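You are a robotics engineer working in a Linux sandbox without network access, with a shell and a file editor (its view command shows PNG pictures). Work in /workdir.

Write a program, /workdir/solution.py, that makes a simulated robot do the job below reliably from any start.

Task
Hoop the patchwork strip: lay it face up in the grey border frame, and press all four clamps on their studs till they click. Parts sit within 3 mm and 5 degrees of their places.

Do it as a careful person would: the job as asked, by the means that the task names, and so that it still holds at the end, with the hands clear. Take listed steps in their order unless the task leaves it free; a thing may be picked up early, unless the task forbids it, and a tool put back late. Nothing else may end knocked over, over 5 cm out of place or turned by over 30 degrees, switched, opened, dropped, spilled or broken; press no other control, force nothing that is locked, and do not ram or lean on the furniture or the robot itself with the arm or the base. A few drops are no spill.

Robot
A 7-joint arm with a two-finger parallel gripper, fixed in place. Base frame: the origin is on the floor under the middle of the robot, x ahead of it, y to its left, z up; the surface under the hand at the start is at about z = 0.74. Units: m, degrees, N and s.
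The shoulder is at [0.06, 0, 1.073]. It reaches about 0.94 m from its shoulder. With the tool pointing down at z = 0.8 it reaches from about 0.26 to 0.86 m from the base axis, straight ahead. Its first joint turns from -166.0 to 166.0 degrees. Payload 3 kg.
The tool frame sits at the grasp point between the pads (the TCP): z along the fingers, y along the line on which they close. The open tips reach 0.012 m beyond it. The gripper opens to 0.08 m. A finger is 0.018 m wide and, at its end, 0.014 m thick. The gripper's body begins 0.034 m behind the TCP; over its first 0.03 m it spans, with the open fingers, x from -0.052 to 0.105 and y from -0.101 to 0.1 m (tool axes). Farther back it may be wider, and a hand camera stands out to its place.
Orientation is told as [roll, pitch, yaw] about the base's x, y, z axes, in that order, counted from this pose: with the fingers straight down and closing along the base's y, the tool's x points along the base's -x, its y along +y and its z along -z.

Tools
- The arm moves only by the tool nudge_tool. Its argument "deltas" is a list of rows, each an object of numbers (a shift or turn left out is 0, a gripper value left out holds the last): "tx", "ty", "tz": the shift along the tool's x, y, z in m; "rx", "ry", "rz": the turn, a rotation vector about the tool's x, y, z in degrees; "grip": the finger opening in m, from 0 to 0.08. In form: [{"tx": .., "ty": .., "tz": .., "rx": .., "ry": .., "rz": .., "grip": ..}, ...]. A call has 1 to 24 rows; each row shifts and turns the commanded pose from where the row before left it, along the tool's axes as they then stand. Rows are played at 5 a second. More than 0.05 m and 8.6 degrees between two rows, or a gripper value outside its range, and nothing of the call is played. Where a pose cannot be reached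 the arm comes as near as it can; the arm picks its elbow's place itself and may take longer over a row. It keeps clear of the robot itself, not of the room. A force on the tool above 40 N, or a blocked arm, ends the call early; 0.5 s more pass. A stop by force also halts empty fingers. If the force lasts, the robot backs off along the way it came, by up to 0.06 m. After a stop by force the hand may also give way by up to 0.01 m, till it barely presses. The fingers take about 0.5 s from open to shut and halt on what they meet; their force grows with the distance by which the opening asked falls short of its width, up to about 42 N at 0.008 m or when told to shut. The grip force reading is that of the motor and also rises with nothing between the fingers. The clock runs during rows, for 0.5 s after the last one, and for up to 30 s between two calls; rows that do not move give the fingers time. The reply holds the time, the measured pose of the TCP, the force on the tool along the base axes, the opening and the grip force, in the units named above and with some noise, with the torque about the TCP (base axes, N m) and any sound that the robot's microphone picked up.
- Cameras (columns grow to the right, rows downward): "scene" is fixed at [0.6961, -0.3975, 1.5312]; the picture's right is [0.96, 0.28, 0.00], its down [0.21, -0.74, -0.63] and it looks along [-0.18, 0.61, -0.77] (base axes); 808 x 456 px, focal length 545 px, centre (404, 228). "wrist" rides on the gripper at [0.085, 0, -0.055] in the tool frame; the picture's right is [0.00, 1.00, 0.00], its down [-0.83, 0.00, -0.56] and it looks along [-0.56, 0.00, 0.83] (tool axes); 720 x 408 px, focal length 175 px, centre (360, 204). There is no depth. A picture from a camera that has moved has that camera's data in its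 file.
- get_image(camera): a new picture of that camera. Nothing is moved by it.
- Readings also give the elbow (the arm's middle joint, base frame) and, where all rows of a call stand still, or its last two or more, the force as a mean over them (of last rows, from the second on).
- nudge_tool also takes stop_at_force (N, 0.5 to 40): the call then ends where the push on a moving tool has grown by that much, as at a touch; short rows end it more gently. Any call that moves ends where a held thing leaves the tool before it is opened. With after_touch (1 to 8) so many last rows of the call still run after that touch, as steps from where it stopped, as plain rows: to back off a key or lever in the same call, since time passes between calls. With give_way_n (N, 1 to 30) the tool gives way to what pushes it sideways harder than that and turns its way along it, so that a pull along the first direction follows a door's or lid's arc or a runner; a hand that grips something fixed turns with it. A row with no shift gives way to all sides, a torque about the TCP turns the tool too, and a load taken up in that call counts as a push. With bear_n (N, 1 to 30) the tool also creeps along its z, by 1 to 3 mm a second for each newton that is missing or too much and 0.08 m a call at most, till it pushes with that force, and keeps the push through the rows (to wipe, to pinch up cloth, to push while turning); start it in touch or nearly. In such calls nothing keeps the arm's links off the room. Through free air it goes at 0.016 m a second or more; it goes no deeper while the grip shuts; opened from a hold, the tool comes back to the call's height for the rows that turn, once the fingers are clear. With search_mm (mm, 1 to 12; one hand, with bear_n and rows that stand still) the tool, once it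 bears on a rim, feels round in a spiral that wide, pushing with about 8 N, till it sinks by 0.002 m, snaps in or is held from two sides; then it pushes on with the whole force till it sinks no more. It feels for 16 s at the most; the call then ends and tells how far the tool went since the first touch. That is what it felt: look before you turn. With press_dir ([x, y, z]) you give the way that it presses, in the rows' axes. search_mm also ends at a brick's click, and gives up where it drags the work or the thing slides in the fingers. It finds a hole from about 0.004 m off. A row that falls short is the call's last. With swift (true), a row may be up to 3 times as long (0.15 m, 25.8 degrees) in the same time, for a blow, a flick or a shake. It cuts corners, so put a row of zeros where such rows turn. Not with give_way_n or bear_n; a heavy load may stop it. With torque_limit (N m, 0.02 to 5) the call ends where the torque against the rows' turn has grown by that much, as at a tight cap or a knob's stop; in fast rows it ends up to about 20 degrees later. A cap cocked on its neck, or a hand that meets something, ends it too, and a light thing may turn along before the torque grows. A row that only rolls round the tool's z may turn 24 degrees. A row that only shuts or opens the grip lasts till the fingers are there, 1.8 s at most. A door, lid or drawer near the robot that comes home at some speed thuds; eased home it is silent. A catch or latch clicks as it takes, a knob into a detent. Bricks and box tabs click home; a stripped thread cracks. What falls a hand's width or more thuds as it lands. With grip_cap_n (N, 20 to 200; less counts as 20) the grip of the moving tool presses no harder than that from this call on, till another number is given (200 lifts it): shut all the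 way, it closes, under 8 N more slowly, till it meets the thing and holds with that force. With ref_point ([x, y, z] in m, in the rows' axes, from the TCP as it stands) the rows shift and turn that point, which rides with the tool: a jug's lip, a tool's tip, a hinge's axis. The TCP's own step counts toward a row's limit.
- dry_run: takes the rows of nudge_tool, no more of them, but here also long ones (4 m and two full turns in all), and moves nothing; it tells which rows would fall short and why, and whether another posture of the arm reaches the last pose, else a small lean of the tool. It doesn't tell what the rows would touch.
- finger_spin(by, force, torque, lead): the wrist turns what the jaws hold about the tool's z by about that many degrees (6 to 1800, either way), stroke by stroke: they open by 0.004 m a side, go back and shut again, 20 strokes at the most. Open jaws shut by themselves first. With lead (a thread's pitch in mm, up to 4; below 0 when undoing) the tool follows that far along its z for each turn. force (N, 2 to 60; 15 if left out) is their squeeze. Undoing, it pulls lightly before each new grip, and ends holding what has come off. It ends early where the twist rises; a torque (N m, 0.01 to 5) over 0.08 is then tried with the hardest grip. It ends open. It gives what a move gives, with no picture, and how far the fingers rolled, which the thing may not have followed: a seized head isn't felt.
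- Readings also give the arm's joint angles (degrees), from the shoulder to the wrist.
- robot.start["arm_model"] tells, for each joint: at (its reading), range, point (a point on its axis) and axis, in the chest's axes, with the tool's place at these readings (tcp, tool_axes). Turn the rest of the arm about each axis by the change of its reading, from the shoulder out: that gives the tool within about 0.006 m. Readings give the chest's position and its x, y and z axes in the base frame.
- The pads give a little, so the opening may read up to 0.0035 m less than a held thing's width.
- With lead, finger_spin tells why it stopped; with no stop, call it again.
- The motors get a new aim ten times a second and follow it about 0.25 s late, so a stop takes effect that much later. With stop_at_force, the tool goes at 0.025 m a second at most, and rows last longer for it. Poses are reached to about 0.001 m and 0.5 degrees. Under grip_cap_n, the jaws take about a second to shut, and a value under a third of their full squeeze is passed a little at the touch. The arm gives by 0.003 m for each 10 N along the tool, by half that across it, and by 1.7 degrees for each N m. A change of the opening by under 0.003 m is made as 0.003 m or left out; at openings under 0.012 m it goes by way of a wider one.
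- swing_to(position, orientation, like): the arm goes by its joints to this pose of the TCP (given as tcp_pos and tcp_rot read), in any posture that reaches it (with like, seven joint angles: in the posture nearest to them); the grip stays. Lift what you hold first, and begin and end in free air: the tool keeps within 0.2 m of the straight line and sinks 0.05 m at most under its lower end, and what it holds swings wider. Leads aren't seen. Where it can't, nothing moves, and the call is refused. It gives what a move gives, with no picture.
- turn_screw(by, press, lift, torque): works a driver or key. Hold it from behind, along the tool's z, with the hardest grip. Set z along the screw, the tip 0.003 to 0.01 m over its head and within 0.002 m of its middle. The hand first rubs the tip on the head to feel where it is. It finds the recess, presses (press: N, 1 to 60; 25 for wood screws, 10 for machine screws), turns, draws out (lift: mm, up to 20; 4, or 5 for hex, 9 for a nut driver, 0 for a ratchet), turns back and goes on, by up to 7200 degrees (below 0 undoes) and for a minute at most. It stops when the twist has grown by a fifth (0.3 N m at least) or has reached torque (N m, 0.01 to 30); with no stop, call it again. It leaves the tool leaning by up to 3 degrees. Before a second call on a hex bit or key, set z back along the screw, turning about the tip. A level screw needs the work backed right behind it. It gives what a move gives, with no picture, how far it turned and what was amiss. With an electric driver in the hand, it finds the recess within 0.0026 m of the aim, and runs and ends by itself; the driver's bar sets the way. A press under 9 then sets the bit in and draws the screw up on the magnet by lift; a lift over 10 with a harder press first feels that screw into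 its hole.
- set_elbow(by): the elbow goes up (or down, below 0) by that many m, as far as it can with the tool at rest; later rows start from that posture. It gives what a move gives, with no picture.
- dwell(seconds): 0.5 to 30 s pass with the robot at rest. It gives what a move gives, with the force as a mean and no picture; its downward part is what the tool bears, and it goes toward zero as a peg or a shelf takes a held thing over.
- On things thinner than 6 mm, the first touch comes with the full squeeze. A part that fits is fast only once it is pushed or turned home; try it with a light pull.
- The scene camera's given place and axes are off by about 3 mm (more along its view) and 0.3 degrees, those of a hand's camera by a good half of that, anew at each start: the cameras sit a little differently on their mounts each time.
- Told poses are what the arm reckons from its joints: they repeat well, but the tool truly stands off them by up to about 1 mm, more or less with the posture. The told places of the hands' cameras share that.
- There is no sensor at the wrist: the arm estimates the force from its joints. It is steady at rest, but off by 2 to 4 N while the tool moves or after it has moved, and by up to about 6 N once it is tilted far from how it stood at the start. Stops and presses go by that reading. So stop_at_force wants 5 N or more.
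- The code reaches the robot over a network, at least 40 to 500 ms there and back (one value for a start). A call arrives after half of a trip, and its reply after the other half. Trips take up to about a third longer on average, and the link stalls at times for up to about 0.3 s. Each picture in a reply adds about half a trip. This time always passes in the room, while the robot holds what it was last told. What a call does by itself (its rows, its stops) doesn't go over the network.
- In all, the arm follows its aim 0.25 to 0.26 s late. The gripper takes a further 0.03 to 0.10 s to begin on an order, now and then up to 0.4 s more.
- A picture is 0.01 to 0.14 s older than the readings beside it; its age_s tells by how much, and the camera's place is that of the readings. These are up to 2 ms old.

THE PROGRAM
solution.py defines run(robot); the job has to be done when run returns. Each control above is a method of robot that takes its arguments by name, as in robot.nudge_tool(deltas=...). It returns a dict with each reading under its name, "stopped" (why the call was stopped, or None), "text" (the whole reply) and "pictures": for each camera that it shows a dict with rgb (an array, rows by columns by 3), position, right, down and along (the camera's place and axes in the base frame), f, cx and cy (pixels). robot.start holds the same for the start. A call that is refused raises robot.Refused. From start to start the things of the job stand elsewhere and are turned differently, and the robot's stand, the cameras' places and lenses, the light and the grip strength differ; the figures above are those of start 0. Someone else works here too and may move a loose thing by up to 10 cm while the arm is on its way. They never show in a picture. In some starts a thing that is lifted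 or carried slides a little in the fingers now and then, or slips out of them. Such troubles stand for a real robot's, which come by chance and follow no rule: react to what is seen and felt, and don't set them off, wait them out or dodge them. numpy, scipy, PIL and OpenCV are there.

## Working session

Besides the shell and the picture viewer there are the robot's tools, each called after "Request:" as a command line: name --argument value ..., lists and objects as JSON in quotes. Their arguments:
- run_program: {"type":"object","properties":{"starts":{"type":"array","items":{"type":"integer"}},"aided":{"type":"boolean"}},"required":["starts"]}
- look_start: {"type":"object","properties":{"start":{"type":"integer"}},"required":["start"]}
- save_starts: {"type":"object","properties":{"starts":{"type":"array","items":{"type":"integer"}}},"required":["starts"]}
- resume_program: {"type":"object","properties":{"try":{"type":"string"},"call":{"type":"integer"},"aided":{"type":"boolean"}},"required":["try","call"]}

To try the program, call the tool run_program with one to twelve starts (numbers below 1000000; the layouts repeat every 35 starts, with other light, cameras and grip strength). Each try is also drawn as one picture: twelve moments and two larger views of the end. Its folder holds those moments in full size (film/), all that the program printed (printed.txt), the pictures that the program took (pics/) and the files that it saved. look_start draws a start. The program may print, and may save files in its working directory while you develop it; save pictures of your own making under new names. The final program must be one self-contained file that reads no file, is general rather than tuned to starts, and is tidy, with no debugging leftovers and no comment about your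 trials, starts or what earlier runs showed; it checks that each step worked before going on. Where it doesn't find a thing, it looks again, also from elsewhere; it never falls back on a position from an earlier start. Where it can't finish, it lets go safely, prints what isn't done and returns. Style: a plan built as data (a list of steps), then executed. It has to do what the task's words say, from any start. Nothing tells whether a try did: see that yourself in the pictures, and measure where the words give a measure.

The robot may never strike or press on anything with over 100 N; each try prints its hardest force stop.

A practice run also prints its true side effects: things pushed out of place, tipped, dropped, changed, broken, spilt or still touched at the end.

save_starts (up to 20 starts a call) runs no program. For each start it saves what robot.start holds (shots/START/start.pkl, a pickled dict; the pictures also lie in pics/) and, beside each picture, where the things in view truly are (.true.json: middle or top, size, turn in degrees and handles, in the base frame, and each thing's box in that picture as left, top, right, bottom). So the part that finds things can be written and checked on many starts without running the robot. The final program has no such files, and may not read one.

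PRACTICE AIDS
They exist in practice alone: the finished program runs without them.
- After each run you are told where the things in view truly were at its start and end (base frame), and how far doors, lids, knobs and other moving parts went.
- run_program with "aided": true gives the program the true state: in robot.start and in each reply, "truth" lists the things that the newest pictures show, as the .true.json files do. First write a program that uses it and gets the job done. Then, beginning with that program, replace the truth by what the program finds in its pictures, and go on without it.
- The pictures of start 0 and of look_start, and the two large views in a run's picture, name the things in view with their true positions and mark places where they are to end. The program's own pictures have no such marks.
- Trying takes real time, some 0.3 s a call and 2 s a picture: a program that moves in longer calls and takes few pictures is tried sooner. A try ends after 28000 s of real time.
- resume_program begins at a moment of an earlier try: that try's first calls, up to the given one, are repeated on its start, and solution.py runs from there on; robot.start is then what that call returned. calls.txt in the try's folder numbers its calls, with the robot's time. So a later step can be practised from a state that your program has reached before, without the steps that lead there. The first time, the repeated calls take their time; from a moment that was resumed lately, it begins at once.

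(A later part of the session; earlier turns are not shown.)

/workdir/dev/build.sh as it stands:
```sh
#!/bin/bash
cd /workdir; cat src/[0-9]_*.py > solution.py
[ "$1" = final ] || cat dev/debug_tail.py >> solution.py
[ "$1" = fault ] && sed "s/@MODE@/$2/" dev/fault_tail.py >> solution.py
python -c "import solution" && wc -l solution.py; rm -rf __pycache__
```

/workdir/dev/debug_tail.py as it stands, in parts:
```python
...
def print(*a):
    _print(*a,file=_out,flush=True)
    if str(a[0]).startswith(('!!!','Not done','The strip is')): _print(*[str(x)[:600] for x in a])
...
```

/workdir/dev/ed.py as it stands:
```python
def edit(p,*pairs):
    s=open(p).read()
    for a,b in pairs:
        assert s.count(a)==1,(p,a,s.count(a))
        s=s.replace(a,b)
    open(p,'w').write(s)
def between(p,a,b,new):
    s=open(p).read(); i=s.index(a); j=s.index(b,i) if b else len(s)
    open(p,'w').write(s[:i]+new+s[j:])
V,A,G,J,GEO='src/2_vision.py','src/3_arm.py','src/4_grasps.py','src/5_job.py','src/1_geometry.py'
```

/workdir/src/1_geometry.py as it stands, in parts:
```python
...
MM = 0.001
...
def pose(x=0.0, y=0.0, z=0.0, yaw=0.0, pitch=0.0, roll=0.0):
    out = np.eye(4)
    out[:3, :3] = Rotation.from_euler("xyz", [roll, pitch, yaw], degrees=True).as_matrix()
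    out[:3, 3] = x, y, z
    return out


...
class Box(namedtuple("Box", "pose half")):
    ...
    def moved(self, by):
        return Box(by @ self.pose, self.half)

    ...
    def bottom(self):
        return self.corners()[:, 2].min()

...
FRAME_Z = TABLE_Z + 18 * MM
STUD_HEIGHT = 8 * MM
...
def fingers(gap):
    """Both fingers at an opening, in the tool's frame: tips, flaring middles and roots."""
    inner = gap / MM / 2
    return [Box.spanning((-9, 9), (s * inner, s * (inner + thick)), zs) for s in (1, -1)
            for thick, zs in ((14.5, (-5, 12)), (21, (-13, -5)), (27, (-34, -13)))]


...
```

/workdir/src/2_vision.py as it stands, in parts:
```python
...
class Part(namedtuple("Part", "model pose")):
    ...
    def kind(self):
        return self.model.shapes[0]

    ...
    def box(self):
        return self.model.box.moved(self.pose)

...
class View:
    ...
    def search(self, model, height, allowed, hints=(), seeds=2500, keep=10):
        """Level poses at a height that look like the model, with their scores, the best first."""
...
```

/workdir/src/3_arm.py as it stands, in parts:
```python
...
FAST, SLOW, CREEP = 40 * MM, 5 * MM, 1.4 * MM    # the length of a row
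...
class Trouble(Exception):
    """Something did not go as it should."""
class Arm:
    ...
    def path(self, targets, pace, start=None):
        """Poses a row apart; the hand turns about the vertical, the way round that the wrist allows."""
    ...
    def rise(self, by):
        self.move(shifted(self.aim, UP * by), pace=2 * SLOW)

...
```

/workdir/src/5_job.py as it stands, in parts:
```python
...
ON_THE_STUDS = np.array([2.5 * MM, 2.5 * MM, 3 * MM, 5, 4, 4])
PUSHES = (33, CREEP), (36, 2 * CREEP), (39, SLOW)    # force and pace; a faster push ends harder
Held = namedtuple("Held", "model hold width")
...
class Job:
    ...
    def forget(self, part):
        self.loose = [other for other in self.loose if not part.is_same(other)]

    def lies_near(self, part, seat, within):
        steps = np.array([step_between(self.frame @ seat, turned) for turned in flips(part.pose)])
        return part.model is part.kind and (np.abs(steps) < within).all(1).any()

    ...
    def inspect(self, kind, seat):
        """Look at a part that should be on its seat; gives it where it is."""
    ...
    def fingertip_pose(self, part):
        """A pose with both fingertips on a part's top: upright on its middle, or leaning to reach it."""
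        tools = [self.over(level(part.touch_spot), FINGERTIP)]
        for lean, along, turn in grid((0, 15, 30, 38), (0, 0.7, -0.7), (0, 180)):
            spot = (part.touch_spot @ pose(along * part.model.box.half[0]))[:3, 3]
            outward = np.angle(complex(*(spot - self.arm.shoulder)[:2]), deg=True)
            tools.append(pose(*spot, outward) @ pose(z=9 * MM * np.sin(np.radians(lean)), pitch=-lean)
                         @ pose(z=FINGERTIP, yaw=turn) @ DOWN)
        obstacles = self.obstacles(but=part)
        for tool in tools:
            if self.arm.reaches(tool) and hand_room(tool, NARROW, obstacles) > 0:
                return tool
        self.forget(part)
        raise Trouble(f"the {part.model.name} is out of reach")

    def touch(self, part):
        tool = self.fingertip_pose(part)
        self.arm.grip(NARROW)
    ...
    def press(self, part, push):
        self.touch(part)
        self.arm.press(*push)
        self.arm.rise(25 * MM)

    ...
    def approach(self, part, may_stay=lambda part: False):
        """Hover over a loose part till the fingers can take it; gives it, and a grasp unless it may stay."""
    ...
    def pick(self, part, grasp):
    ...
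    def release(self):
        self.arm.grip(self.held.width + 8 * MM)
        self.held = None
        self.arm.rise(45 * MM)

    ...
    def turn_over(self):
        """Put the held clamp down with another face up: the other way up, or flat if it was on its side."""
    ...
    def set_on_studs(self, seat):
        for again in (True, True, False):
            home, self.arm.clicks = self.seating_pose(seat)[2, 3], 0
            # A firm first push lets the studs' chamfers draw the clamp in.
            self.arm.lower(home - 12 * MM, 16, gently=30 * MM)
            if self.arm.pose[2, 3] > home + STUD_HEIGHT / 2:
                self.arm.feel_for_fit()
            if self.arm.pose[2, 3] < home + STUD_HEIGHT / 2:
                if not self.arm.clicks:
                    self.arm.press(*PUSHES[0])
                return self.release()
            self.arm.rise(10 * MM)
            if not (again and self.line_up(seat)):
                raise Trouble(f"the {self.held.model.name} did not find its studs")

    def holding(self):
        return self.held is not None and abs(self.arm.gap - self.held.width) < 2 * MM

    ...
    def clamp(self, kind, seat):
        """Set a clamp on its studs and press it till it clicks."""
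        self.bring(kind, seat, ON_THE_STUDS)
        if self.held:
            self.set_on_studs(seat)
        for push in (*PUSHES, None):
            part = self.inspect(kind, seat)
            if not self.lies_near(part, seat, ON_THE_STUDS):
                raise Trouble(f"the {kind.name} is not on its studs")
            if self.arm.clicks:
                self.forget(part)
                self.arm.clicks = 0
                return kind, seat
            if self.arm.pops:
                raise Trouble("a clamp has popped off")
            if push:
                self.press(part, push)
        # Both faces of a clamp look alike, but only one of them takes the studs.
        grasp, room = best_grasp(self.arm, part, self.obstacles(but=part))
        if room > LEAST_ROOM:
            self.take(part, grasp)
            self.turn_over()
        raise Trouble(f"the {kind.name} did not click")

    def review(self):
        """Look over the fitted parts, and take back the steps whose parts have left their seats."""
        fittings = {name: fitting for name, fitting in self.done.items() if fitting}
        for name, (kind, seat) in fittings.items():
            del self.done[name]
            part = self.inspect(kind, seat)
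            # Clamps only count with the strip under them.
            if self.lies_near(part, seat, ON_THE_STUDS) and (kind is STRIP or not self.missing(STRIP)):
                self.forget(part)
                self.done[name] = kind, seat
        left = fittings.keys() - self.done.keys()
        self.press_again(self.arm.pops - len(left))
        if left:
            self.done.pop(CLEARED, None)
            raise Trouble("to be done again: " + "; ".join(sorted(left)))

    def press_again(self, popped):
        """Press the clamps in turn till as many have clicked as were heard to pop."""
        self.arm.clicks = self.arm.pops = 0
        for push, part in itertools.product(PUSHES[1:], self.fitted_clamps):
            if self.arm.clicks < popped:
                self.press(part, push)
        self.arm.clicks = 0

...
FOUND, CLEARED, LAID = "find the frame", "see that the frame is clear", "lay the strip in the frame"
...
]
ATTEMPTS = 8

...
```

```bash
cd /workdir; cat > dev/presses.py <<'E'
import glob,re,collections,sys
st=collections.defaultdict(lambda:[0,0,0]); 
for f in sorted(glob.glob('runs/*/log.txt')):
    n=int(f[5:8])
    if n<int(sys.argv[1]): continue
    for l in open(f):
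        m=re.match(r'([\d.]+) (\S+) n\d+ (\[[^]]*\])? ?\[',l)
        if not m: continue
        c=m.group(2)
        if 'press/lower' in c or 'set_on_studs/lower' in c or 'feel_for_fit' in c:
            k=('grip' if 'set_on_studs' in c or 'feel' in c else 'tip',m.group(3)); st[k][0]+=1; st[k][1]+='snap' in l
        lim=re.search(r'limit at (\d+) N',l)
        if (lim and int(lim.group(1))>52) or 'pop' in l.split('~')[-1]: print(f,l[:330].strip())
for k,v in sorted(st.items(),key=str): print(k,v)
E
python dev/presses.py 10; grep -n "" runs/030_start76/log.txt | grep -v "search \|judged" | grep -B14 -m1 "pop" | cut -c1-250
```

```text
runs/011_start22/log.txt 219.5 clamp/set_on_studs/feel_for_fit n6 [12, 4] [0.6137, -0.0999, 0.7771] [-0.3, 0.2, 0.1] e3.9/0.9 F[0.0, -1.0, 0.3] g0.021/41.8 the tool went since the first touch: [0.0015, 0.0004, 0.0028] | heard: pop, pop | stopped in row 6: it sank and bears again, or is held from two sides; the commanded pose
runs/020_start36/log.txt 119.7 press/press/lower/follow n22 [33] [0.6494, 0.2863, 0.785] [-0.1, 0.0, 89.5] e[3.7, 1.2, 28.6]/0.1 F[0.8, -0.7, 3.2] g0.0/0.0 stopped in row 11: the force on the tool passed its limit at 59 N (the readings are from after the stop); the commanded pose is now the measured one
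runs/022_start36/log.txt 911.0 press/touch/lower/follow n16 [5] [0.6124, 0.2027, 0.7843] [-0.1, -0.3, -178.5] e[-1.3, 1.4, 10.2]/0.3 F[2.5, 0.0, 1.0] g0.0/0.0 stopped in row 9: the force on the tool passed its limit at 82 N (the readings are from after the stop); the commanded pose is now the measured one
runs/030_start76/log.txt 169.2 clamp/set_on_studs/release/grip n2 [200] [0.6136, 0.3749, 0.7787] [0.4, 0.8, 0.3] e[1.1, -0.3, 4.0]/0.2 F[-0.5, -1.2, 12.0] g0.0306/0.8 J[31, 45, 4, 97, -3, 38, 35]~33 heard: pop, pop
runs/037_start94/log.txt 202.6 press/press/lower/follow n22 [33] [0.7081, 0.2979, 0.8032] [-1.2, -0.4, 90.5] e[9.9, 9.9, 46.9]/1.3 F[-1.9, -0.7, -0.9] g0.0043/0.1 J[17, 49, 9, 87, -10, 44, -60]~-66 stopped in row 14: the force on the tool passed its limit at 162 N (the readings are from after the stop); the commanded pose is now the measured one
('grip', '[12, 4]') [95, 3, 0]
('grip', '[16]') [321, 40, 0]
('grip', '[28]') [77, 69, 0]
('grip', '[33]') [216, 178, 0]
('grip', '[6]') [18, 0, 0]
('tip', '[32]') [11, 9, 0]
('tip', '[33]') [52, 4, 0]
('tip', '[36]') [57, 1, 0]
('tip', '[39]') [48, 1, 0]
122:   MEASURED short clamp (-90.4,-149.9,-11.3) y113.5 t0.0
123:   grasp c0.0 room5.7 off0 z3.0 lean0 sl0 w22/34 stretch 0.477
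124:143.8 hover/travel/move/follow n3  [0.4633, 0.378, 0.8104] [0.3, -0.1, 23.6] e[0.6, 0.6, 0.7]/0.3 F[2.2, 1.4, 2.4] g0.0341/0.0 J[33, 27, 9, 126, -9, 28, 25]~19 
125:149.0 bring/pick/lower/follow n22 [8] [0.4627, 0.3782, 0.7553] [0.3, -0.1, 23.6] e[-0.1, 0.8, 0.6]/0.3 F[-1.1, 2.0, 0.2] g0.0341/0.1 J[35, 34, 7, 124, -10, 22, 27]~19 
126:150.4 clamp/bring/pick/grip n2 [60] [0.4627, 0.3783, 0.7553] [0.3, -0.1, 23.6] e[-0.1, 0.9, 0.6]/0.3 F[-1.0, 1.8, 0.6] g0.0209/44.7 J[35, 34, 7, 124, -10, 22, 27]~19 
127:152.4 pick/rise/move/follow n6  [0.4633, 0.3772, 0.794] [0.3, -0.1, 23.6] e[0.5, -0.2, 0.3]/0.3 F[1.1, 0.9, -0.8] g0.0209/44.8 J[33, 29, 9, 126, -9, 26, 26]~19 
128:   pic19 clamp/bring/pick/measure_held short clamp (463.6,377.6,785.2) y23.8 t0.3 sup 0.98 moved [0.8, 0.2, -0.2, -0.1, -0.3, 0.2]
129:155.0 line_up/travel/move/follow n6  [0.6124, 0.3749, 0.794] [0.2, 0.4, -0.4] e[0.1, -0.1, 0.2]/0.3 F[0.3, 0.6, 1.8] g0.0209/44.9 J[31, 43, 3, 98, -3, 39, 36]~34 
130:   pic20 clamp/bring/line_up/measure_held short clamp (613.5,374.9,784.9) y-0.5 t0.7 sup 0.98 moved [0.8, -0.1, -0.3, -0.2, -0.9, -0.1]
131:   pic20 clamp/bring/line_up/measure_frame frame (613.3,288.0,758.5) y-89.8 t0.1 sup 0.90 moved [-0.6, 0.5, 0.5, -0.0, -0.1, -0.0]
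132:157.3 bring/line_up/move/follow n4  [0.6122, 0.3749, 0.7875] [0.5, 0.8, 0.2] e[0.2, -0.2, 0.9]/0.5 F[0.8, 0.7, 2.1] g0.0209/45.0 J[31, 44, 4, 98, -3, 39, 35]~33 
133:160.9 clamp/set_on_studs/lower/follow n21 [16] [0.613, 0.3752, 0.7809] [0.4, 0.8, 0.0] e[1.0, 0.1, 18.3]/0.5 F[-1.0, 1.5, 1.9] g0.0209/45.3 J[31, 45, 4, 97, -3, 38, 36]~33 TOUCH14
134:163.6 set_on_studs/feel_for_fit/bear/follow n6 [12, 4] [0.6125, 0.3752, 0.7749] [0.6, 0.8, 0.4] e[0.5, 0.1, -6.0]/0.5 F[-0.5, 0.5, 2.7] g0.0209/44.8 J[31, 45, 4, 97, -3, 38, 35]~32 the tool went since the first touch: [-0.0001, -0.0002, -0.0058] 
135:167.1 set_on_studs/press/lower/follow n22 [33] [0.6133, 0.3753, 0.7747] [0.6, 0.8, 0.4] e[0.8, 0.1, 28.4]/0.0 F[-1.6, -0.7, 6.4] g0.0209/45.2 J[31, 45, 4, 97, -3, 38, 35]~32 TOUCH14
136:169.2 clamp/set_on_studs/release/grip n2 [200] [0.6136, 0.3749, 0.7787] [0.4, 0.8, 0.3] e[1.1, -0.3, 4.0]/0.2 F[-0.5, -1.2, 12.0] g0.0306/0.8 J[31, 45, 4, 97, -3, 38, 35]~33 heard: pop, pop
```

```bash
cd /workdir; cat > dev/presses2.py <<'E'
import glob,re,sys
for f in sorted(glob.glob('runs/*/log.txt')):
    n=int(f[5:8])
    if n<12: continue
    L=[l for l in open(f)]
    for i,l in enumerate(L):
        if re.match(r'[\d.]+ press/press/lower',l) and 'snap' in l:
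            print('---',f)
            j=i
            while j>0 and 'line_up/measure_held' not in L[j] and not L[j].startswith('====='): j-=1
            for k in L[j:i+1]:
                if re.search('set_on_studs.*(lower|bear|feel)|press/press|INSPECT|measure_held|=====',k): print('  ',re.sub(r' J\[.*~-?\d+','',k.strip())[:230])
E
python dev/presses2.py
```

```text
--- runs/012_start22/log.txt
   pic20 clamp/bring/line_up/measure_held short clamp (613.6,74.9,785.4) y-0.2 t0.9 sup 0.98 moved [1.1, -0.2, 0.4, -0.0, -1.0, -0.1]
   143.8 clamp/set_on_studs/lower/follow n21 [16] [0.612, 0.0744, 0.7745] [0.3, 0.8, -0.1] e[0.7, -0.3, 13.1]/0.3 F[-1.0, -1.1, 3.1] g0.021/41.7 TOUCH16
   146.6 set_on_studs/press/lower/follow n22 [28] [0.6121, 0.0744, 0.7746] [0.3, 0.8, -0.1] e[0.8, -0.3, 28.7]/0.3 F[-0.6, 0.2, 2.6] g0.021/42.0 TOUCH11
   INSPECT short clamp [0.43, -0.25, 0.51, 0.53, -0.21, 1.05]
   162.4 press/press/lower/follow n22 [32] [0.6139, 0.074, 0.7844] [-0.1, 0.0, 0.7] e[1.5, -0.1, 27.4]/0.2 F[0.3, 0.5, 1.8] g0.0/24.3 heard: snap | TOUCH13
--- runs/013_start41/log.txt
   pic18 clamp/bring/line_up/measure_held long clamp (577.1,289.9,785.1) y89.6 t0.7 sup 0.88 moved [0.3, -0.6, 0.4, 0.2, -0.6, 0.2]
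   150.9 clamp/set_on_studs/lower/follow n21 [16] [0.5777, 0.2889, 0.7737] [-0.4, -0.1, 89.5] e[0.3, -0.1, 14.0]/0.6 F[0.5, -1.0, 1.8] g0.0211/34.1 TOUCH16
   154.1 set_on_studs/press/lower/follow n22 [28] [0.578, 0.2889, 0.7736] [-0.4, -0.1, 89.5] e[0.6, -0.1, 28.5]/0.6 F[0.6, -1.4, 2.9] g0.0211/34.1 TOUCH11
   INSPECT long clamp [0.15, 0.18, 1.14, 1.24, 0.0, -0.05]
   171.4 press/press/lower/follow n22 [32] [0.5787, 0.2887, 0.7847] [0.0, -0.1, 89.7] e[-0.0, 0.1, 27.2]/0.2 F[-2.6, -3.8, 4.7] g0.0/2.6 heard: snap | TOUCH13
--- runs/013_start43/log.txt
   pic18 clamp/bring/line_up/measure_held short clamp (614.6,373.0,784.4) y179.7 t0.6 sup 0.72 moved [-0.3, 0.2, 0.3, 0.2, 0.5, -0.4]
   112.1 clamp/set_on_studs/lower/follow n21 [16] [0.6158, 0.373, 0.7792] [-0.3, -0.5, -180.0] e[0.3, 0.1, 18.9]/0.2 F[-1.7, -0.3, 3.5] g0.021/45.1 TOUCH12
   115.0 clamp/set_on_studs/feel_for_fit n6 [12, 4] [0.6155, 0.3734, 0.7739] [-0.1, -0.2, 179.9] e[-0.0, 0.5, -5.3]/0.5 F[-2.2, -1.7, 1.6] g0.021/44.6 the tool went since the first touch: [-0.0004, 0.0003, -0.0059] | stopped in row 6
   117.9 set_on_studs/press/lower/follow n22 [28] [0.6157, 0.3739, 0.7738] [-0.1, -0.2, 180.0] e[0.2, 0.5, 28.5]/0.1 F[-3.8, -2.7, 5.5] g0.021/44.8 TOUCH11
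   INSPECT short clamp [-1.08, 0.2, 0.26, -0.69, 0.07, -1.04]
   133.5 press/press/lower/follow n22 [32] [0.6137, 0.3733, 0.7847] [-0.1, -0.1, 178.7] e[0.5, 0.1, 27.3]/0.2 F[-1.6, -2.3, 3.8] g0.0/24.8 heard: snap | TOUCH14
--- runs/013_start48/log.txt
   pic19 clamp/bring/line_up/measure_held short clamp (663.2,376.7,785.8) y-0.2 t0.4 sup 0.74 moved [0.5, 0.3, 0.2, -0.2, -0.1, -0.1]
   142.0 clamp/set_on_studs/lower/follow n21 [16] [0.6637, 0.3757, 0.7814] [-0.2, 0.4, 180.0] e[0.8, 0.6, 19.9]/0.1 F[-1.0, 0.4, 0.6] g0.021/50.4 TOUCH12
   146.8 clamp/set_on_studs/feel_for_fit n6 [12, 4] [0.6629, 0.3736, 0.7748] [-0.3, 0.3, 179.9] e[-0.0, -1.5, -6.6]/0.1 F[-1.8, 0.6, -0.4] g0.021/50.0 the tool went since the first touch: [-0.0007, -0.0022, -0.0063] | stopped in row 
   149.9 set_on_studs/press/lower/follow n22 [28] [0.6632, 0.3741, 0.7748] [-0.4, 0.4, 179.9] e[0.3, 0.5, 28.6]/0.1 F[-3.1, -1.0, 2.9] g0.021/50.2 TOUCH12
   INSPECT short clamp [-0.18, -0.19, 0.4, 0.5, 0.08, -0.01]
   167.0 press/press/lower/follow n22 [32] [0.663, 0.3744, 0.7856] [0.0, 0.0, 179.9] e[0.5, -0.0, 28.5]/0.0 F[-2.5, -1.8, 4.6] g0.0/32.9 TOUCH13
   INSPECT short clamp [-1.03, -0.2, 0.14, 0.33, 0.53, 0.01]
   181.3 press/press/lower/follow n22 [39] [0.6634, 0.376, 0.7844] [0.2, 0.0, 179.6] e[1.0, 1.2, 27.5]/0.2 F[-0.5, -1.4, 2.1] g0.0022/0.0 heard: snap | stopped in row 17: the force on the tool passed its limit at 40 N (the readings a
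--- runs/013_start48/log.txt
   pic25 clamp/bring/line_up/measure_held short clamp (660.9,201.5,785.1) y-0.5 t0.7 sup 0.92 moved [-0.7, 0.9, -0.5, -0.0, -0.5, -0.3]
   212.5 clamp/set_on_studs/lower/follow n21 [16] [0.6625, 0.2014, 0.775] [-0.1, -0.2, -0.2] e[1.3, 0.9, 12.4]/0.3 F[-0.2, 0.9, 0.4] g0.021/49.6 TOUCH18
   215.6 set_on_studs/press/lower/follow n22 [28] [0.6625, 0.2016, 0.775] [0.0, -0.4, -0.1] e[1.3, 1.1, 28.6]/0.5 F[-0.9, -0.1, 2.6] g0.021/49.7 TOUCH12
   INSPECT short clamp [0.64, 0.71, 0.37, -0.47, -0.38, -0.11]
   230.8 press/press/lower/follow n22 [32] [0.6627, 0.2026, 0.7843] [0.0, 0.1, -0.6] e[1.1, 0.6, 27.7]/0.1 F[-2.8, -0.3, 3.1] g0.0/30.2 heard: snap | TOUCH15
--- runs/013_start51/log.txt
   pic24 clamp/bring/line_up/measure_held short clamp (612.3,201.4,784.5) y179.8 t0.9 sup 0.85 moved [-0.5, 0.0, -0.9, 0.0, 1.0, 0.0]
   179.0 clamp/set_on_studs/lower/follow n21 [16] [0.6124, 0.2014, 0.7749] [0.2, 0.8, -0.2] e[0.5, 0.6, 12.9]/0.2 F[-0.1, -1.1, 2.0] g0.0211/41.6 TOUCH17
   182.0 set_on_studs/press/lower/follow n22 [28] [0.6121, 0.2014, 0.7749] [0.3, 0.3, -0.2] e[0.2, 0.6, 28.6]/0.7 F[1.7, -0.8, -0.6] g0.0211/42.2 TOUCH12
   INSPECT short clamp [0.87, 0.59, 0.11, 0.4, -0.28, -0.07]
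   195.7 press/press/lower/follow n22 [32] [0.6135, 0.2016, 0.7841] [0.1, 0.1, -0.2] e[0.6, 0.3, 27.2]/0.2 F[-0.5, -0.4, -0.2] g0.0/24.0 heard: snap | TOUCH13
--- runs/014_start48/log.txt
   pic20 clamp/bring/line_up/measure_held short clamp (663.0,375.6,784.5) y-0.2 t0.3 sup 1.00 moved [0.1, 0.2, -0.4, 0.1, 0.1, -0.1]
   147.6 clamp/set_on_studs/lower/follow n21 [16] [0.6636, 0.3748, 0.7793] [0.1, -0.1, 179.9] e[0.3, -0.3, 19.1]/0.3 F[-0.5, -0.7, 0.1] g0.021/50.3 TOUCH12
   150.4 clamp/set_on_studs/feel_for_fit n6 [12, 4] [0.6632, 0.3744, 0.7733] [-0.1, 0.3, 179.9] e[-0.1, -0.7, -6.0]/0.3 F[-0.6, -1.2, 0.1] g0.021/50.0 the tool went since the first touch: [-0.0005, -0.0004, -0.0059] | stopped in row 
   153.8 set_on_studs/press/lower/follow n22 [33] [0.6633, 0.3748, 0.7732] [-0.1, 0.3, 179.9] e[0.1, 0.4, 28.5]/0.0 F[-2.1, -2.4, 4.8] g0.021/50.5 TOUCH14
   INSPECT short clamp [-0.61, -0.58, 0.74, 0.24, -0.19, 0.25]
   171.4 press/press/lower/follow n22 [33] [0.6632, 0.3749, 0.7855] [-0.1, -0.1, 179.8] e[0.6, 0.1, 28.5]/0.3 F[-1.6, 0.0, 3.1] g0.0/25.8 TOUCH14
   INSPECT short clamp [-1.07, -0.2, 0.12, -0.02, 0.16, 0.19]
   184.3 press/press/lower/follow n14 [36] [0.6638, 0.3753, 0.7844] [0.0, 0.0, 179.7] e[1.6, 0.1, 28.7]/0.2 F[0.1, -0.9, 0.2] g0.0/26.2 heard: snap | TOUCH9
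--- runs/014_start52/log.txt
   ===== press on the near long clamp
   pic13 clamp/bring/pick/measure_held long clamp (409.4,119.4,787.8) y128.2 t3.1 sup 0.84 moved [-0.1, -0.2, 2.2, 0.1, -2.5, 0.2]
   pic13 clamp/bring/pick/measure_held long clamp (409.5,119.5,787.9) y128.2 t3.2 sup 0.86 moved [-0.1, -0.2, 2.3, 0.2, -2.5, 0.2]
   pic15 clamp/bring/pick/measure_held long clamp (453.8,147.0,785.5) y135.0 t0.5 sup 0.91 moved [-0.3, -0.2, 0.5, 0.1, -0.3, 0.3]
   INSPECT long clamp [-0.03, 0.47, 0.73, -0.12, 0.33, 0.2]
   118.0 press/press/lower/follow n22 [33] [0.5793, 0.1879, 0.7847] [0.0, -0.1, 90.2] e[-0.5, 0.2, 27.6]/0.1 F[-2.7, -1.4, 4.6] g0.0/21.5 heard: snap | TOUCH13
--- runs/015_start62/log.txt
   ===== press on the far long clamp
   pic13 clamp/bring/pick/measure_held long clamp (444.6,52.6,785.9) y-47.3 t0.4 sup 0.93 moved [-0.1, -0.6, 0.2, -0.1, 0.1, -0.1]
   INSPECT long clamp [-0.18, -0.51, 0.58, 0.1, 0.5, -0.53]
   132.8 press/press/lower/follow n22 [33] [0.6468, 0.1865, 0.7847] [-0.1, 0.0, 89.6] e[0.4, 0.7, 27.5]/0.1 F[0.5, -0.5, 4.3] g0.0/26.6 heard: snap | TOUCH15
--- runs/030_start74/log.txt
   pic20 clamp/bring/line_up/measure_held short clamp (614.1,425.2,785.5) y-0.4 t0.4 sup 0.99 moved [0.3, 0.2, 0.1, 0.1, -0.2, -0.1]
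   166.2 clamp/set_on_studs/lower/follow n21 [16] [0.6147, 0.4251, 0.7807] [-0.2, 0.5, 179.7] e[0.4, 0.2, 19.6]/0.3 F[0.6, -0.7, 0.3] g0.021/45.1 TOUCH12
   171.0 set_on_studs/feel_for_fit/bear/follow n6 [12, 4] [0.6134, 0.4237, 0.7738] [0.0, 0.7, 179.8] e[-0.9, -1.2, -6.9]/0.4 F[1.2, -1.3, 0.5] g0.021/45.2 the tool went since the first touch: [-0.0012, -0.0013, -0.0066] | stopped in 
   174.5 set_on_studs/press/lower/follow n22 [33] [0.6137, 0.4242, 0.7738] [0.0, 0.7, 179.8] e[0.3, 0.5, 28.6]/0.0 F[-0.4, -3.0, 3.9] g0.021/45.0 TOUCH14
   INSPECT short clamp [-1.06, -0.37, 0.01, -0.2, 0.4, -0.0]
   191.0 press/press/lower/follow n22 [33] [0.6151, 0.4257, 0.7848] [0.1, 0.1, 179.3] e[1.1, 0.7, 27.5]/0.2 F[-0.3, -1.7, 0.3] g0.0041/0.1 heard: snap | TOUCH15
--- runs/036_start76/log.txt
   pic35 clamp/bring/line_up/measure_held short clamp (613.1,374.0,785.5) y0.2 t0.2 sup 1.00 moved [-0.9, -0.1, -0.0, -0.1, 0.1, -0.1]
   501.9 clamp/set_on_studs/lower/follow n21 [16] [0.6145, 0.3749, 0.7813] [-0.2, -1.1, 90.4] e[0.5, 0.3, 19.7]/0.3 F[0.0, 0.2, -0.4] g0.0416/45.2 TOUCH12
   505.3 set_on_studs/feel_for_fit/bear/follow n6 [12, 4] [0.6136, 0.3746, 0.7746] [-0.5, -0.9, 90.4] e[-0.4, 0.0, -6.7]/0.4 F[-0.5, -0.1, 0.3] g0.0416/45.2 the tool went since the first touch: [-0.0007, 0.0, -0.0061] | stopped in ro
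   508.9 set_on_studs/press/lower/follow n22 [33] [0.6138, 0.3747, 0.7745] [-0.4, -0.8, 90.4] e[0.2, 0.1, 28.5]/0.1 F[-2.8, -1.5, 4.1] g0.0416/45.5 TOUCH13
   INSPECT short clamp [-0.81, -0.39, 0.41, -0.07, 0.13, -0.3]
   528.0 press/press/lower/follow n22 [33] [0.6141, 0.3751, 0.7845] [0.1, 0.0, 179.6] e[1.3, 0.7, 27.2]/0.2 F[-3.1, -0.2, 5.4] g0.0033/0.0 heard: snap | TOUCH14
```

```bash
cd /workdir; cat > dev/presses3.py <<'E'
import glob,re,sys,collections,numpy as np
D=collections.defaultdict(list)
for f in sorted(glob.glob('runs/*/log.txt')):
    n=int(f[5:8])
    if n<12: continue
    z0=None
    for l in open(f):
        m=re.match(r'([\d.]+) (\S+) n\d+ (\[[^]]*\])? ?\[([^]]*)\].* F\[([^]]*)\]',l)
        if not m: continue
        z=float(m.group(4).split(',')[2]); c=m.group(2); fz=float(m.group(5).split(',')[2])
        lim=re.search(r'limit at (\d+) N',l)
        if 'press/lower' in c and z0 and 'snap' not in l:
            D[('grip' if 'studs' in c else 'tip',m.group(3),bool(lim))].append(((z-z0)*1e3,fz,int(lim.group(1)) if lim else 0))
        z0=z
for k,v in sorted(D.items()):
    v=np.array(v); print(k,len(v),'dz',np.round(np.percentile(v[:,0],[0,10,50,90,100]),1),'Fz',np.round(np.percentile(v[:,1],[0,50,100]),1),'peak',np.percentile(v[:,2],[0,50,100]))
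E
python dev/presses3.py; grep -h "set_on_studs/press/lower" runs/0[123]*/log.txt | grep "limit" | cut -c1-300;  grep -h "set_on_studs/press/lower" runs/0[123]*/log.txt | grep -o " g0.02[0-9]*/[0-9.]*" | cut -d/ -f2 | sort -n | sed -n '1p;5p;20p;$p'
```

```text
('grip', '[28]', False) 6 dz [-0.1 -0.1  0.   0.   0.1] Fz [-0.6  2.8  5.5] peak [0. 0. 0.]
('grip', '[33]', False) 38 dz [-4.8 -0.3 -0.2  0.   0.1] Fz [0.2 3.8 6.4] peak [0. 0. 0.]
('tip', '[32]', False) 2 dz [-0.2 -0.2 -0.1 -0.1 -0.1] Fz [4.6 4.6 4.7] peak [0. 0. 0.]
('tip', '[33]', False) 45 dz [-0.2 -0.1  0.   0.   0. ] Fz [ 0.1  3.8 12.8] peak [0. 0. 0.]
('tip', '[33]', True) 3 dz [ 0.   0.   0.  14.6 18.3] Fz [-0.9  0.2  3.2] peak [ 40.  59. 162.]
('tip', '[36]', False) 37 dz [-6.5 -0.9 -0.1  0.1  0.2] Fz [-0.5  5.   9.1] peak [0. 0. 0.]
('tip', '[36]', True) 19 dz [-2.1 -0.3 -0.1  0.   0.3] Fz [1.5 4.1 7.2] peak [41. 41. 43.]
('tip', '[39]', True) 47 dz [-0.3 -0.2  0.   0.1  1.2] Fz [0.9 4.8 7.8] peak [43. 47. 52.]
297.8 set_on_studs/press/lower/follow n22 [33] [0.5783, 0.2871, 0.7728] [-0.6, -0.3, 89.7] e[1.4, -0.2, 27.2]/0.4 F[-1.6, 0.2, 6.6] g0.0211/33.5 heard: snap | stopped in row 13: the force on the tool passed its limit at 40 N (the readings are from after the stop); the commanded pose is now the measu
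101.0 set_on_studs/press/lower/follow n22 [33] [0.6481, 0.1866, 0.775] [0.1, 0.2, 90.4] e[0.1, 0.3, 27.4]/0.3 F[-3.9, -0.2, 5.6] g0.021/44.0 J[-4, 42, 22, 109, -26, 34, -56]~-72 heard: snap | stopped in row 11: the force on the tool passed its limit at 42 N (the readings are from after the stop); th
28.9
30.3
31.1
50.5
```

```bash
cd /workdir; cp -r src old/src_037; python - <<'E'
import sys; sys.path.insert(0,'dev')
from ed import *
edit(J,("PUSHES = (33, CREEP), (36, 2 * CREEP), (39, SLOW)    # force and pace; a faster push ends harder",
        "PUSHES = (33, CREEP), (39, SLOW)                  # force and pace; a faster push ends harder"),
("""        self.forget(part)
        self.arm.rise(max(10 * MM,""","""        self.forget(part)
        self.lift()

    def lift(self):
        self.arm.rise(max(10 * MM,"""),
("""            if self.arm.pose[2, 3] < home + STUD_HEIGHT / 2:
                if not self.arm.clicks:
                    self.arm.press(*PUSHES[0])
                return self.release()
""","""            if self.arm.pose[2, 3] < home + STUD_HEIGHT / 2:
                return
"""),
("""    def holding(self):""","""    def press_held(self):
        \"\"\"Push the held clamp till it clicks, and let go.  One that withstands the hardest push is lifted off.\"\"\"
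        for push in PUSHES:
            if not (self.arm.clicks or self.arm.pops):
                self.arm.press(*push)
        # Fingers that have slid down to the frame no longer push the clamp.
        slid = min(box.moved(self.arm.pose).bottom() for box in fingers(self.arm.gap)) < FRAME_Z + 1.2 * MM
        if self.arm.clicks or self.arm.pops or slid:
            self.release()
        else:
            self.lift()

    def press_lying(self, kind, seat):
        \"\"\"See that a clamp is on its studs, and press it if it hasn't clicked.  If it won't, it is lifted off.\"\"\"
        for push in (*PUSHES, None):
            part = self.inspect(kind, seat)
            if not self.lies_near(part, seat, ON_THE_STUDS):
                self.done.pop(CLEARED, None)
                raise Trouble(f"the {kind.name} is not on its studs")
            if self.arm.clicks:
                return self.forget(part)
            if self.arm.pops:
                raise Trouble("a clamp has popped off")
            if push:
                self.press(part, push)
        self.pick(*self.approach(part))

    def holding(self):"""),
("ATTEMPTS = 8","ATTEMPTS = 10"),
("itertools.product(PUSHES[1:], self.fitted_clamps)","itertools.product(PUSHES, self.fitted_clamps)"))
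between(J,"""            self.set_on_studs(seat)
        for push in (*PUSHES, None):""","    def review(self):","""            self.set_on_studs(seat)
            self.press_held()
        if not self.held:
            self.press_lying(kind, seat)
        if self.held:
            # Both faces of a clamp look alike, but only one of them takes the studs.
            self.turn_over()
            raise Trouble(f"the {kind.name} did not click")
        self.arm.clicks = 0
        return kind, seat

""")
E
grep -n "def clamp" -A18 src/5_job.py; grep -n "but=" src/5_job.py; sed -i "s/'grip' if 'set_on_studs' in c or/'grip' if 'set_on_studs' in c or 'press_held' in c or/" dev/presses.py; sed -i "s/'grip' if 'studs' in c else/'grip' if 'studs' in c or 'held' in c else/" dev/presses3.py; bash dev/build.sh fault flip
```

```text
564:    def clamp(self, kind, seat):
565-        """Set a clamp on its studs and press it till it clicks."""
566-        self.bring(kind, seat, ON_THE_STUDS)
567-        if self.held:
568-            self.set_on_studs(seat)
569-            self.press_held()
570-        if not self.held:
571-            self.press_lying(kind, seat)
572-        if self.held:
573-            # Both faces of a clamp look alike, but only one of them takes the studs.
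574-            self.turn_over()
575-            raise Trouble(f"the {kind.name} did not click")
576-        self.arm.clicks = 0
577-        return kind, seat
578-
579-    def review(self):
580-        """Look over the fitted parts, and take back the steps whose parts have left their seats."""
581-        fittings = {name: fitting for name, fitting in self.done.items() if fitting}
582-        for name, (kind, seat) in fittings.items():
49:    def obstacles(self, but=None):
233:        obstacles = self.obstacles(but=part)
1549 solution.py
```

```bash
cd /workdir; python - <<'E'
import sys; sys.path.insert(0,'dev')
from ed import *
edit(J,("""                return self.forget(part)
""","""                self.forget(part)
                return
"""))
E
bash dev/build.sh fault flip; for f in runs/0[123]*/log.txt; do echo "$(grep -h 'set_on_studs/press/lower' $f | grep -o ' g0.02[0-9]*/[0-9.]*' | cut -d/ -f2 | head -1) $f"; done | grep "^[0-9]" | sort -n | head -6
```

```text
1550 solution.py
29.0 runs/029_start46/log.txt
30.4 runs/027_start37/log.txt
30.6 runs/020_start37/log.txt
30.8 runs/019_start69/log.txt
30.9 runs/012_start34/log.txt
31.1 runs/013_start37/log.txt
```

Request:
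run_program --starts '[46,37,48,94]'

```text
start 46: the program ran to its end; ended at 1337 s after 574 calls; force stops 6, the hardest at 45 N; side effects: none; picture: runs/038_start46/film.png
truly, at the start (base frame, m): patchwork strip middle [0.382, -0.683, 0.766], turned -135.0 degrees; long frame clamp middle [0.538, -0.577, 0.747], turned 162.0 degrees; long frame clamp middle [0.164, -0.801, 0.747], turned -81.0 degrees; short frame clamp middle [0.207, -0.41, 0.747], turned 170.0 degrees; short frame clamp middle [0.095, -0.716, 0.747], turned -58.0 degrees
truly, at the end (base frame, m): patchwork strip middle [0.283, -0.585, 0.756], turned -135.0 degrees; long frame clamp middle [0.307, -0.609, 0.765], turned -135.0 degrees; long frame clamp middle [0.259, -0.561, 0.765], turned 45.0 degrees; short frame clamp middle [0.344, -0.524, 0.765], turned 45.0 degrees; short frame clamp middle [0.222, -0.646, 0.765], turned 45.0 degrees; border frame middle [0.283, -0.585, 0.758], turned -135.0 degrees; number ring middle [0.063, -0.831, 0.76], turned -135.0 degrees; thumb nut middle [0.026, -0.794, 0.762], turned -135.0 degrees; tension spring middle [0.1, -0.868, 0.766], turned -135.0 degrees; parts board middle [0.081, -0.849, 0.752], turned -45.0 degrees; spring cup middle [0.136, -0.904, 0.76], turned -135.0 degrees; tensioner block middle [-0.025, -0.941, 0.788], turned -135.0 degrees
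!!!!! 121.1 the fingers met something on the way to the long clamp on its side
!!!!! 138.5 the arm was stopped: stopped in row 6: the held thing left the tool; the commanded pose is now the measured one
!!!!! 216.4 the arm was stopped: stopped in row 6: the held thing left the tool; the commanded pose is now the measured one
!!!!! 349.1 the arm was stopped: stopped in row 18: the held thing left the tool; the commanded pose is now the measured one
!!!!! 523.6 INJECTED roll 270 of short clamp
!!!!! 679.2 the fingers met something on the way to the short clamp
!!!!! 741.2 the fingers met something on the way to the short clamp
!!!!! 803.0 the fingers met something on the way to the short clamp
!!!!! 864.2 the fingers met something on the way to the short clamp
!!!!! 993.9 the short clamp did not click
!!!!! 1146.2 INJECTED roll 180 of short clamp
!!!!! 1280.0 the short clamp did not click
!!! clicks 4 pops 0 searches 0 smooth 0 aside 19 drag 0 tip-press 0 turned 9
The strip is hooped.

start 37: the program ran to its end; ended at 1109 s after 483 calls; force stops 1, the hardest at 49 N; side effects: none; picture: runs/038_start37/film.png
truly, at the start (base frame, m): patchwork strip middle [0.803, 0.287, 0.766], turned -90.0 degrees; long frame clamp middle [0.737, 0.49, 0.747], turned -2.0 degrees; long frame clamp middle [0.696, 0.099, 0.747], turned -116.0 degrees; short frame clamp middle [0.589, 0.523, 0.747], turned -90.0 degrees; short frame clamp middle [0.782, 0.119, 0.747], turned 122.0 degrees; border frame middle [0.663, 0.287, 0.758], turned -90.0 degrees; thumb nut middle [0.63, -0.043, 0.762], turned -90.0 degrees
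truly, at the end (base frame, m): patchwork strip middle [0.664, 0.288, 0.756], turned -90.0 degrees; long frame clamp middle [0.629, 0.288, 0.765], turned 90.0 degrees; long frame clamp middle [0.697, 0.288, 0.765], turned 90.0 degrees; short frame clamp middle [0.664, 0.201, 0.765], turned 91.0 degrees; short frame clamp middle [0.663, 0.374, 0.765], turned -90.0 degrees; border frame middle [0.663, 0.288, 0.758], turned -90.0 degrees; number ring middle [0.682, -0.043, 0.76], turned -90.0 degrees; thumb nut middle [0.63, -0.043, 0.762], turned -90.0 degrees; tension spring middle [0.734, -0.043, 0.766], turned -90.0 degrees; parts board middle [0.708, -0.043, 0.752], turned 0.0 degrees; spring cup middle [0.786, -0.043, 0.76], turned -90.0 degrees; tensioner block middle [0.698, -0.183, 0.788], turned -90.0 degrees
!!!!! 181.8 INJECTED roll 270 of long clamp
!!!!! 413.8 INJECTED roll 90 of long clamp
!!!!! 631.6 INJECTED roll 90 of short clamp
!!!!! 882.4 INJECTED roll 180 of short clamp
!!!!! 1017.5 the short clamp did not click
!!! clicks 4 pops 0 searches 4 smooth 0 aside 17 drag 0 tip-press 0 turned 4
The strip is hooped.

start 48: the program ran to its end; ended at 385 s after 187 calls; force stops 20, the hardest at 68 N; side effects: none; picture: runs/038_start48/film.png
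truly, at the start (base frame, m): patchwork strip middle [0.803, 0.287, 0.766], turned -90.0 degrees; long frame clamp middle [0.511, 0.381, 0.747], turned -85.0 degrees; long frame clamp middle [0.586, 0.097, 0.747], turned 28.0 degrees; short frame clamp middle [0.554, 0.198, 0.747], turned -143.0 degrees; short frame clamp middle [0.745, 0.101, 0.747], turned -13.0 degrees; thumb nut middle [0.63, -0.043, 0.762], turned -90.0 degrees; number ring middle [0.682, -0.043, 0.76], turned -90.0 degrees; parts board middle [0.708, -0.043, 0.752], turned 0.0 degrees; tension spring middle [0.734, -0.043, 0.766], turned -90.0 degrees; tensioner block middle [0.698, -0.183, 0.788], turned -90.0 degrees; spring cup middle [0.786, -0.043, 0.76], turned -90.0 degrees; scrap tray middle [0.648, -0.333, 0.749], turned -90.0 degrees; rusty disc middle [0.808, -0.193, 0.742], turned -90.0 degrees
truly, at the end (base frame, m): patchwork strip middle [0.664, 0.286, 0.756], turned -90.0 degrees; long frame clamp middle [0.518, 0.36, 0.747], turned 103.0 degrees; long frame clamp middle [0.586, 0.097, 0.747], turned 28.0 degrees; short frame clamp middle [0.663, 0.373, 0.765], turned -90.0 degrees; short frame clamp middle [0.664, 0.2, 0.765], turned 91.0 degrees; border frame middle [0.663, 0.287, 0.758], turned -90.0 degrees; number ring middle [0.682, -0.043, 0.76], turned -90.0 degrees; thumb nut middle [0.63, -0.043, 0.762], turned -90.0 degrees; tension spring middle [0.734, -0.043, 0.766], turned -90.0 degrees; parts board middle [0.708, -0.043, 0.752], turned 0.0 degrees; spring cup middle [0.786, -0.043, 0.76], turned -90.0 degrees; tensioner block middle [0.698, -0.183, 0.788], turned -90.0 degrees
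adings are from after the stop); the commanded pose is now the measured one
!!!!! 169.8 the arm was stopped: stopped in row 2: the force on the tool passed its limit at 44 N (the readings are from after the stop); the commanded pose is now the measured one
!!!!! 171.0 the arm was stopped: stopped in row 2: the force on the tool passed its limit at 44 N (the readings are from after the stop); the commanded pose is now the measured one
!!!!! 172.2 the arm was stopped: stopped in row 2: the force on the tool passed its limit at 43 N (the readings are from after the stop); the commanded pose is now the measured one
!!!!! 173.4 the arm was stopped: stopped in row 2: the force on the tool passed its limit at 42 N (the readings are from after the stop); the commanded pose is now the measured one
!!!!! 174.6 the arm was stopped: stopped in row 2: the force on the tool passed its limit at 47 N (the readings are from after the stop); the commanded pose is now the measured one
!!!!! 175.8 the arm was stopped: stopped in row 2: the force on the tool passed its limit at 42 N (the readings are from after the stop); the commanded pose is now the measured one
!!!!! 177.0 the arm was stopped: stopped in row 2: the force on the tool passed its limit at 48 N (the readings are from after the stop); the commanded pose is now the measured one
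!!!!! 178.2 the arm was stopped: stopped in row 2: the force on the tool passed its limit at 43 N (the readings are from after the stop); the commanded pose is now the measured one
!!!!! 179.4 the arm was stopped: stopped in row 2: the force on the tool passed its limit at 45 N (the readings are from after the stop); the commanded pose is now the measured one
!!!!! 180.7 the arm was stopped: stopped in row 2: the force on the tool passed its limit at 45 N (the readings are from after the stop); the commanded pose is now the measured one
!!!!! 181.9 the arm was stopped: stopped in row 2: the force on the tool passed its limit at 42 N (the readings are from after the stop); the commanded pose is now the measured one
!!!!! 183.1 the arm was stopped: stopped in row 2: the force on the tool passed its limit at 42 N (the readings are from after the stop); the commanded pose is now the measured one
!!!!! 226.8 there is no free spot for the short clamp
!!!!! 321.0 there is no free spot for the short clamp
!!! clicks 2 pops 0 searches 2 smooth 2 aside 5 drag 0 tip-press 0 turned 0
Not done: press on the far long clamp; press on the near long clamp

start 94: the program ran to its end; ended at 832 s after 368 calls; force stops 23, the hardest at 62 N; side effects: none; picture: runs/038_start94/film.png
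truly, at the start (base frame, m): patchwork strip middle [0.803, 0.287, 0.766], turned -90.0 degrees; long frame clamp middle [0.518, 0.399, 0.747], turned 168.0 degrees; long frame clamp middle [0.497, 0.125, 0.747], turned -171.0 degrees; short frame clamp middle [0.57, 0.303, 0.747], turned 160.0 degrees; short frame clamp middle [0.801, 0.098, 0.747], turned -101.0 degrees
truly, at the end (base frame, m): patchwork strip middle [0.663, 0.288, 0.756], turned -89.0 degrees; long frame clamp middle [0.472, 0.387, 0.751], turned -55.0 degrees; long frame clamp middle [0.497, 0.125, 0.747], turned -171.0 degrees; short frame clamp middle [0.663, 0.374, 0.765], turned -90.0 degrees; short frame clamp middle [0.664, 0.201, 0.765], turned 90.0 degrees; border frame middle [0.663, 0.288, 0.758], turned -90.0 degrees; number ring middle [0.682, -0.043, 0.76], turned -90.0 degrees; thumb nut middle [0.63, -0.043, 0.762], turned -90.0 degrees; tension spring middle [0.734, -0.043, 0.766], turned -90.0 degrees; parts board middle [0.708, -0.043, 0.752], turned 0.0 degrees; spring cup middle [0.786, -0.043, 0.76], turned -90.0 degrees; tensioner block middle [0.698, -0.183, 0.788], turned -90.0 degrees
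ured one
!!!!! 195.1 the arm was stopped: stopped in row 2: the force on the tool passed its limit at 46 N (the readings are from after the stop); the commanded pose is now the measured one
!!!!! 196.2 the arm was stopped: stopped in row 2: the force on the tool passed its limit at 44 N (the readings are from after the stop); the commanded pose is now the measured one
!!!!! 197.3 the arm was stopped: stopped in row 2: the force on the tool passed its limit at 50 N (the readings are from after the stop); the commanded pose is now the measured one
!!!!! 198.4 the arm was stopped: stopped in row 2: the force on the tool passed its limit at 43 N (the readings are from after the stop); the commanded pose is now the measured one
!!!!! 199.5 the arm was stopped: stopped in row 2: the force on the tool passed its limit at 45 N (the readings are from after the stop); the commanded pose is now the measured one
!!!!! 200.6 the arm was stopped: stopped in row 2: the force on the tool passed its limit at 42 N (the readings are from after the stop); the commanded pose is now the measured one
!!!!! 201.6 the arm was stopped: stopped in row 2: the force on the tool passed its limit at 43 N (the readings are from after the stop); the commanded pose is now the measured one
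!!!!! 202.7 the arm was stopped: stopped in row 2: the force on the tool passed its limit at 58 N (the readings are from after the stop); the commanded pose is now the measured one
!!!!! 203.8 the arm was stopped: stopped in row 2: the force on the tool passed its limit at 44 N (the readings are from after the stop); the commanded pose is now the measured one
!!!!! 204.9 the arm was stopped: stopped in row 2: the force on the tool passed its limit at 56 N (the readings are from after the stop); the commanded pose is now the measured one
!!!!! 206.2 the arm was stopped: stopped in row 2: the force on the tool passed its limit at 40 N (the readings are from after the stop); the commanded pose is now the measured one
!!!!! 207.6 the arm was stopped: stopped in row 3: the force on the tool passed its limit at 44 N (the readings are from after the stop); the commanded pose is now the measured one
!!!!! 352.7 INJECTED roll 180 of short clamp
!!!!! 484.8 the short clamp did not click
!!!!! 647.5 INJECTED roll 180 of short clamp
!!!!! 780.5 the short clamp did not click
!!! clicks 2 pops 0 searches 1 smooth 0 aside 11 drag 0 tip-press 0 turned 2
Not done: press on the far long clamp; press on the near long clamp
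```

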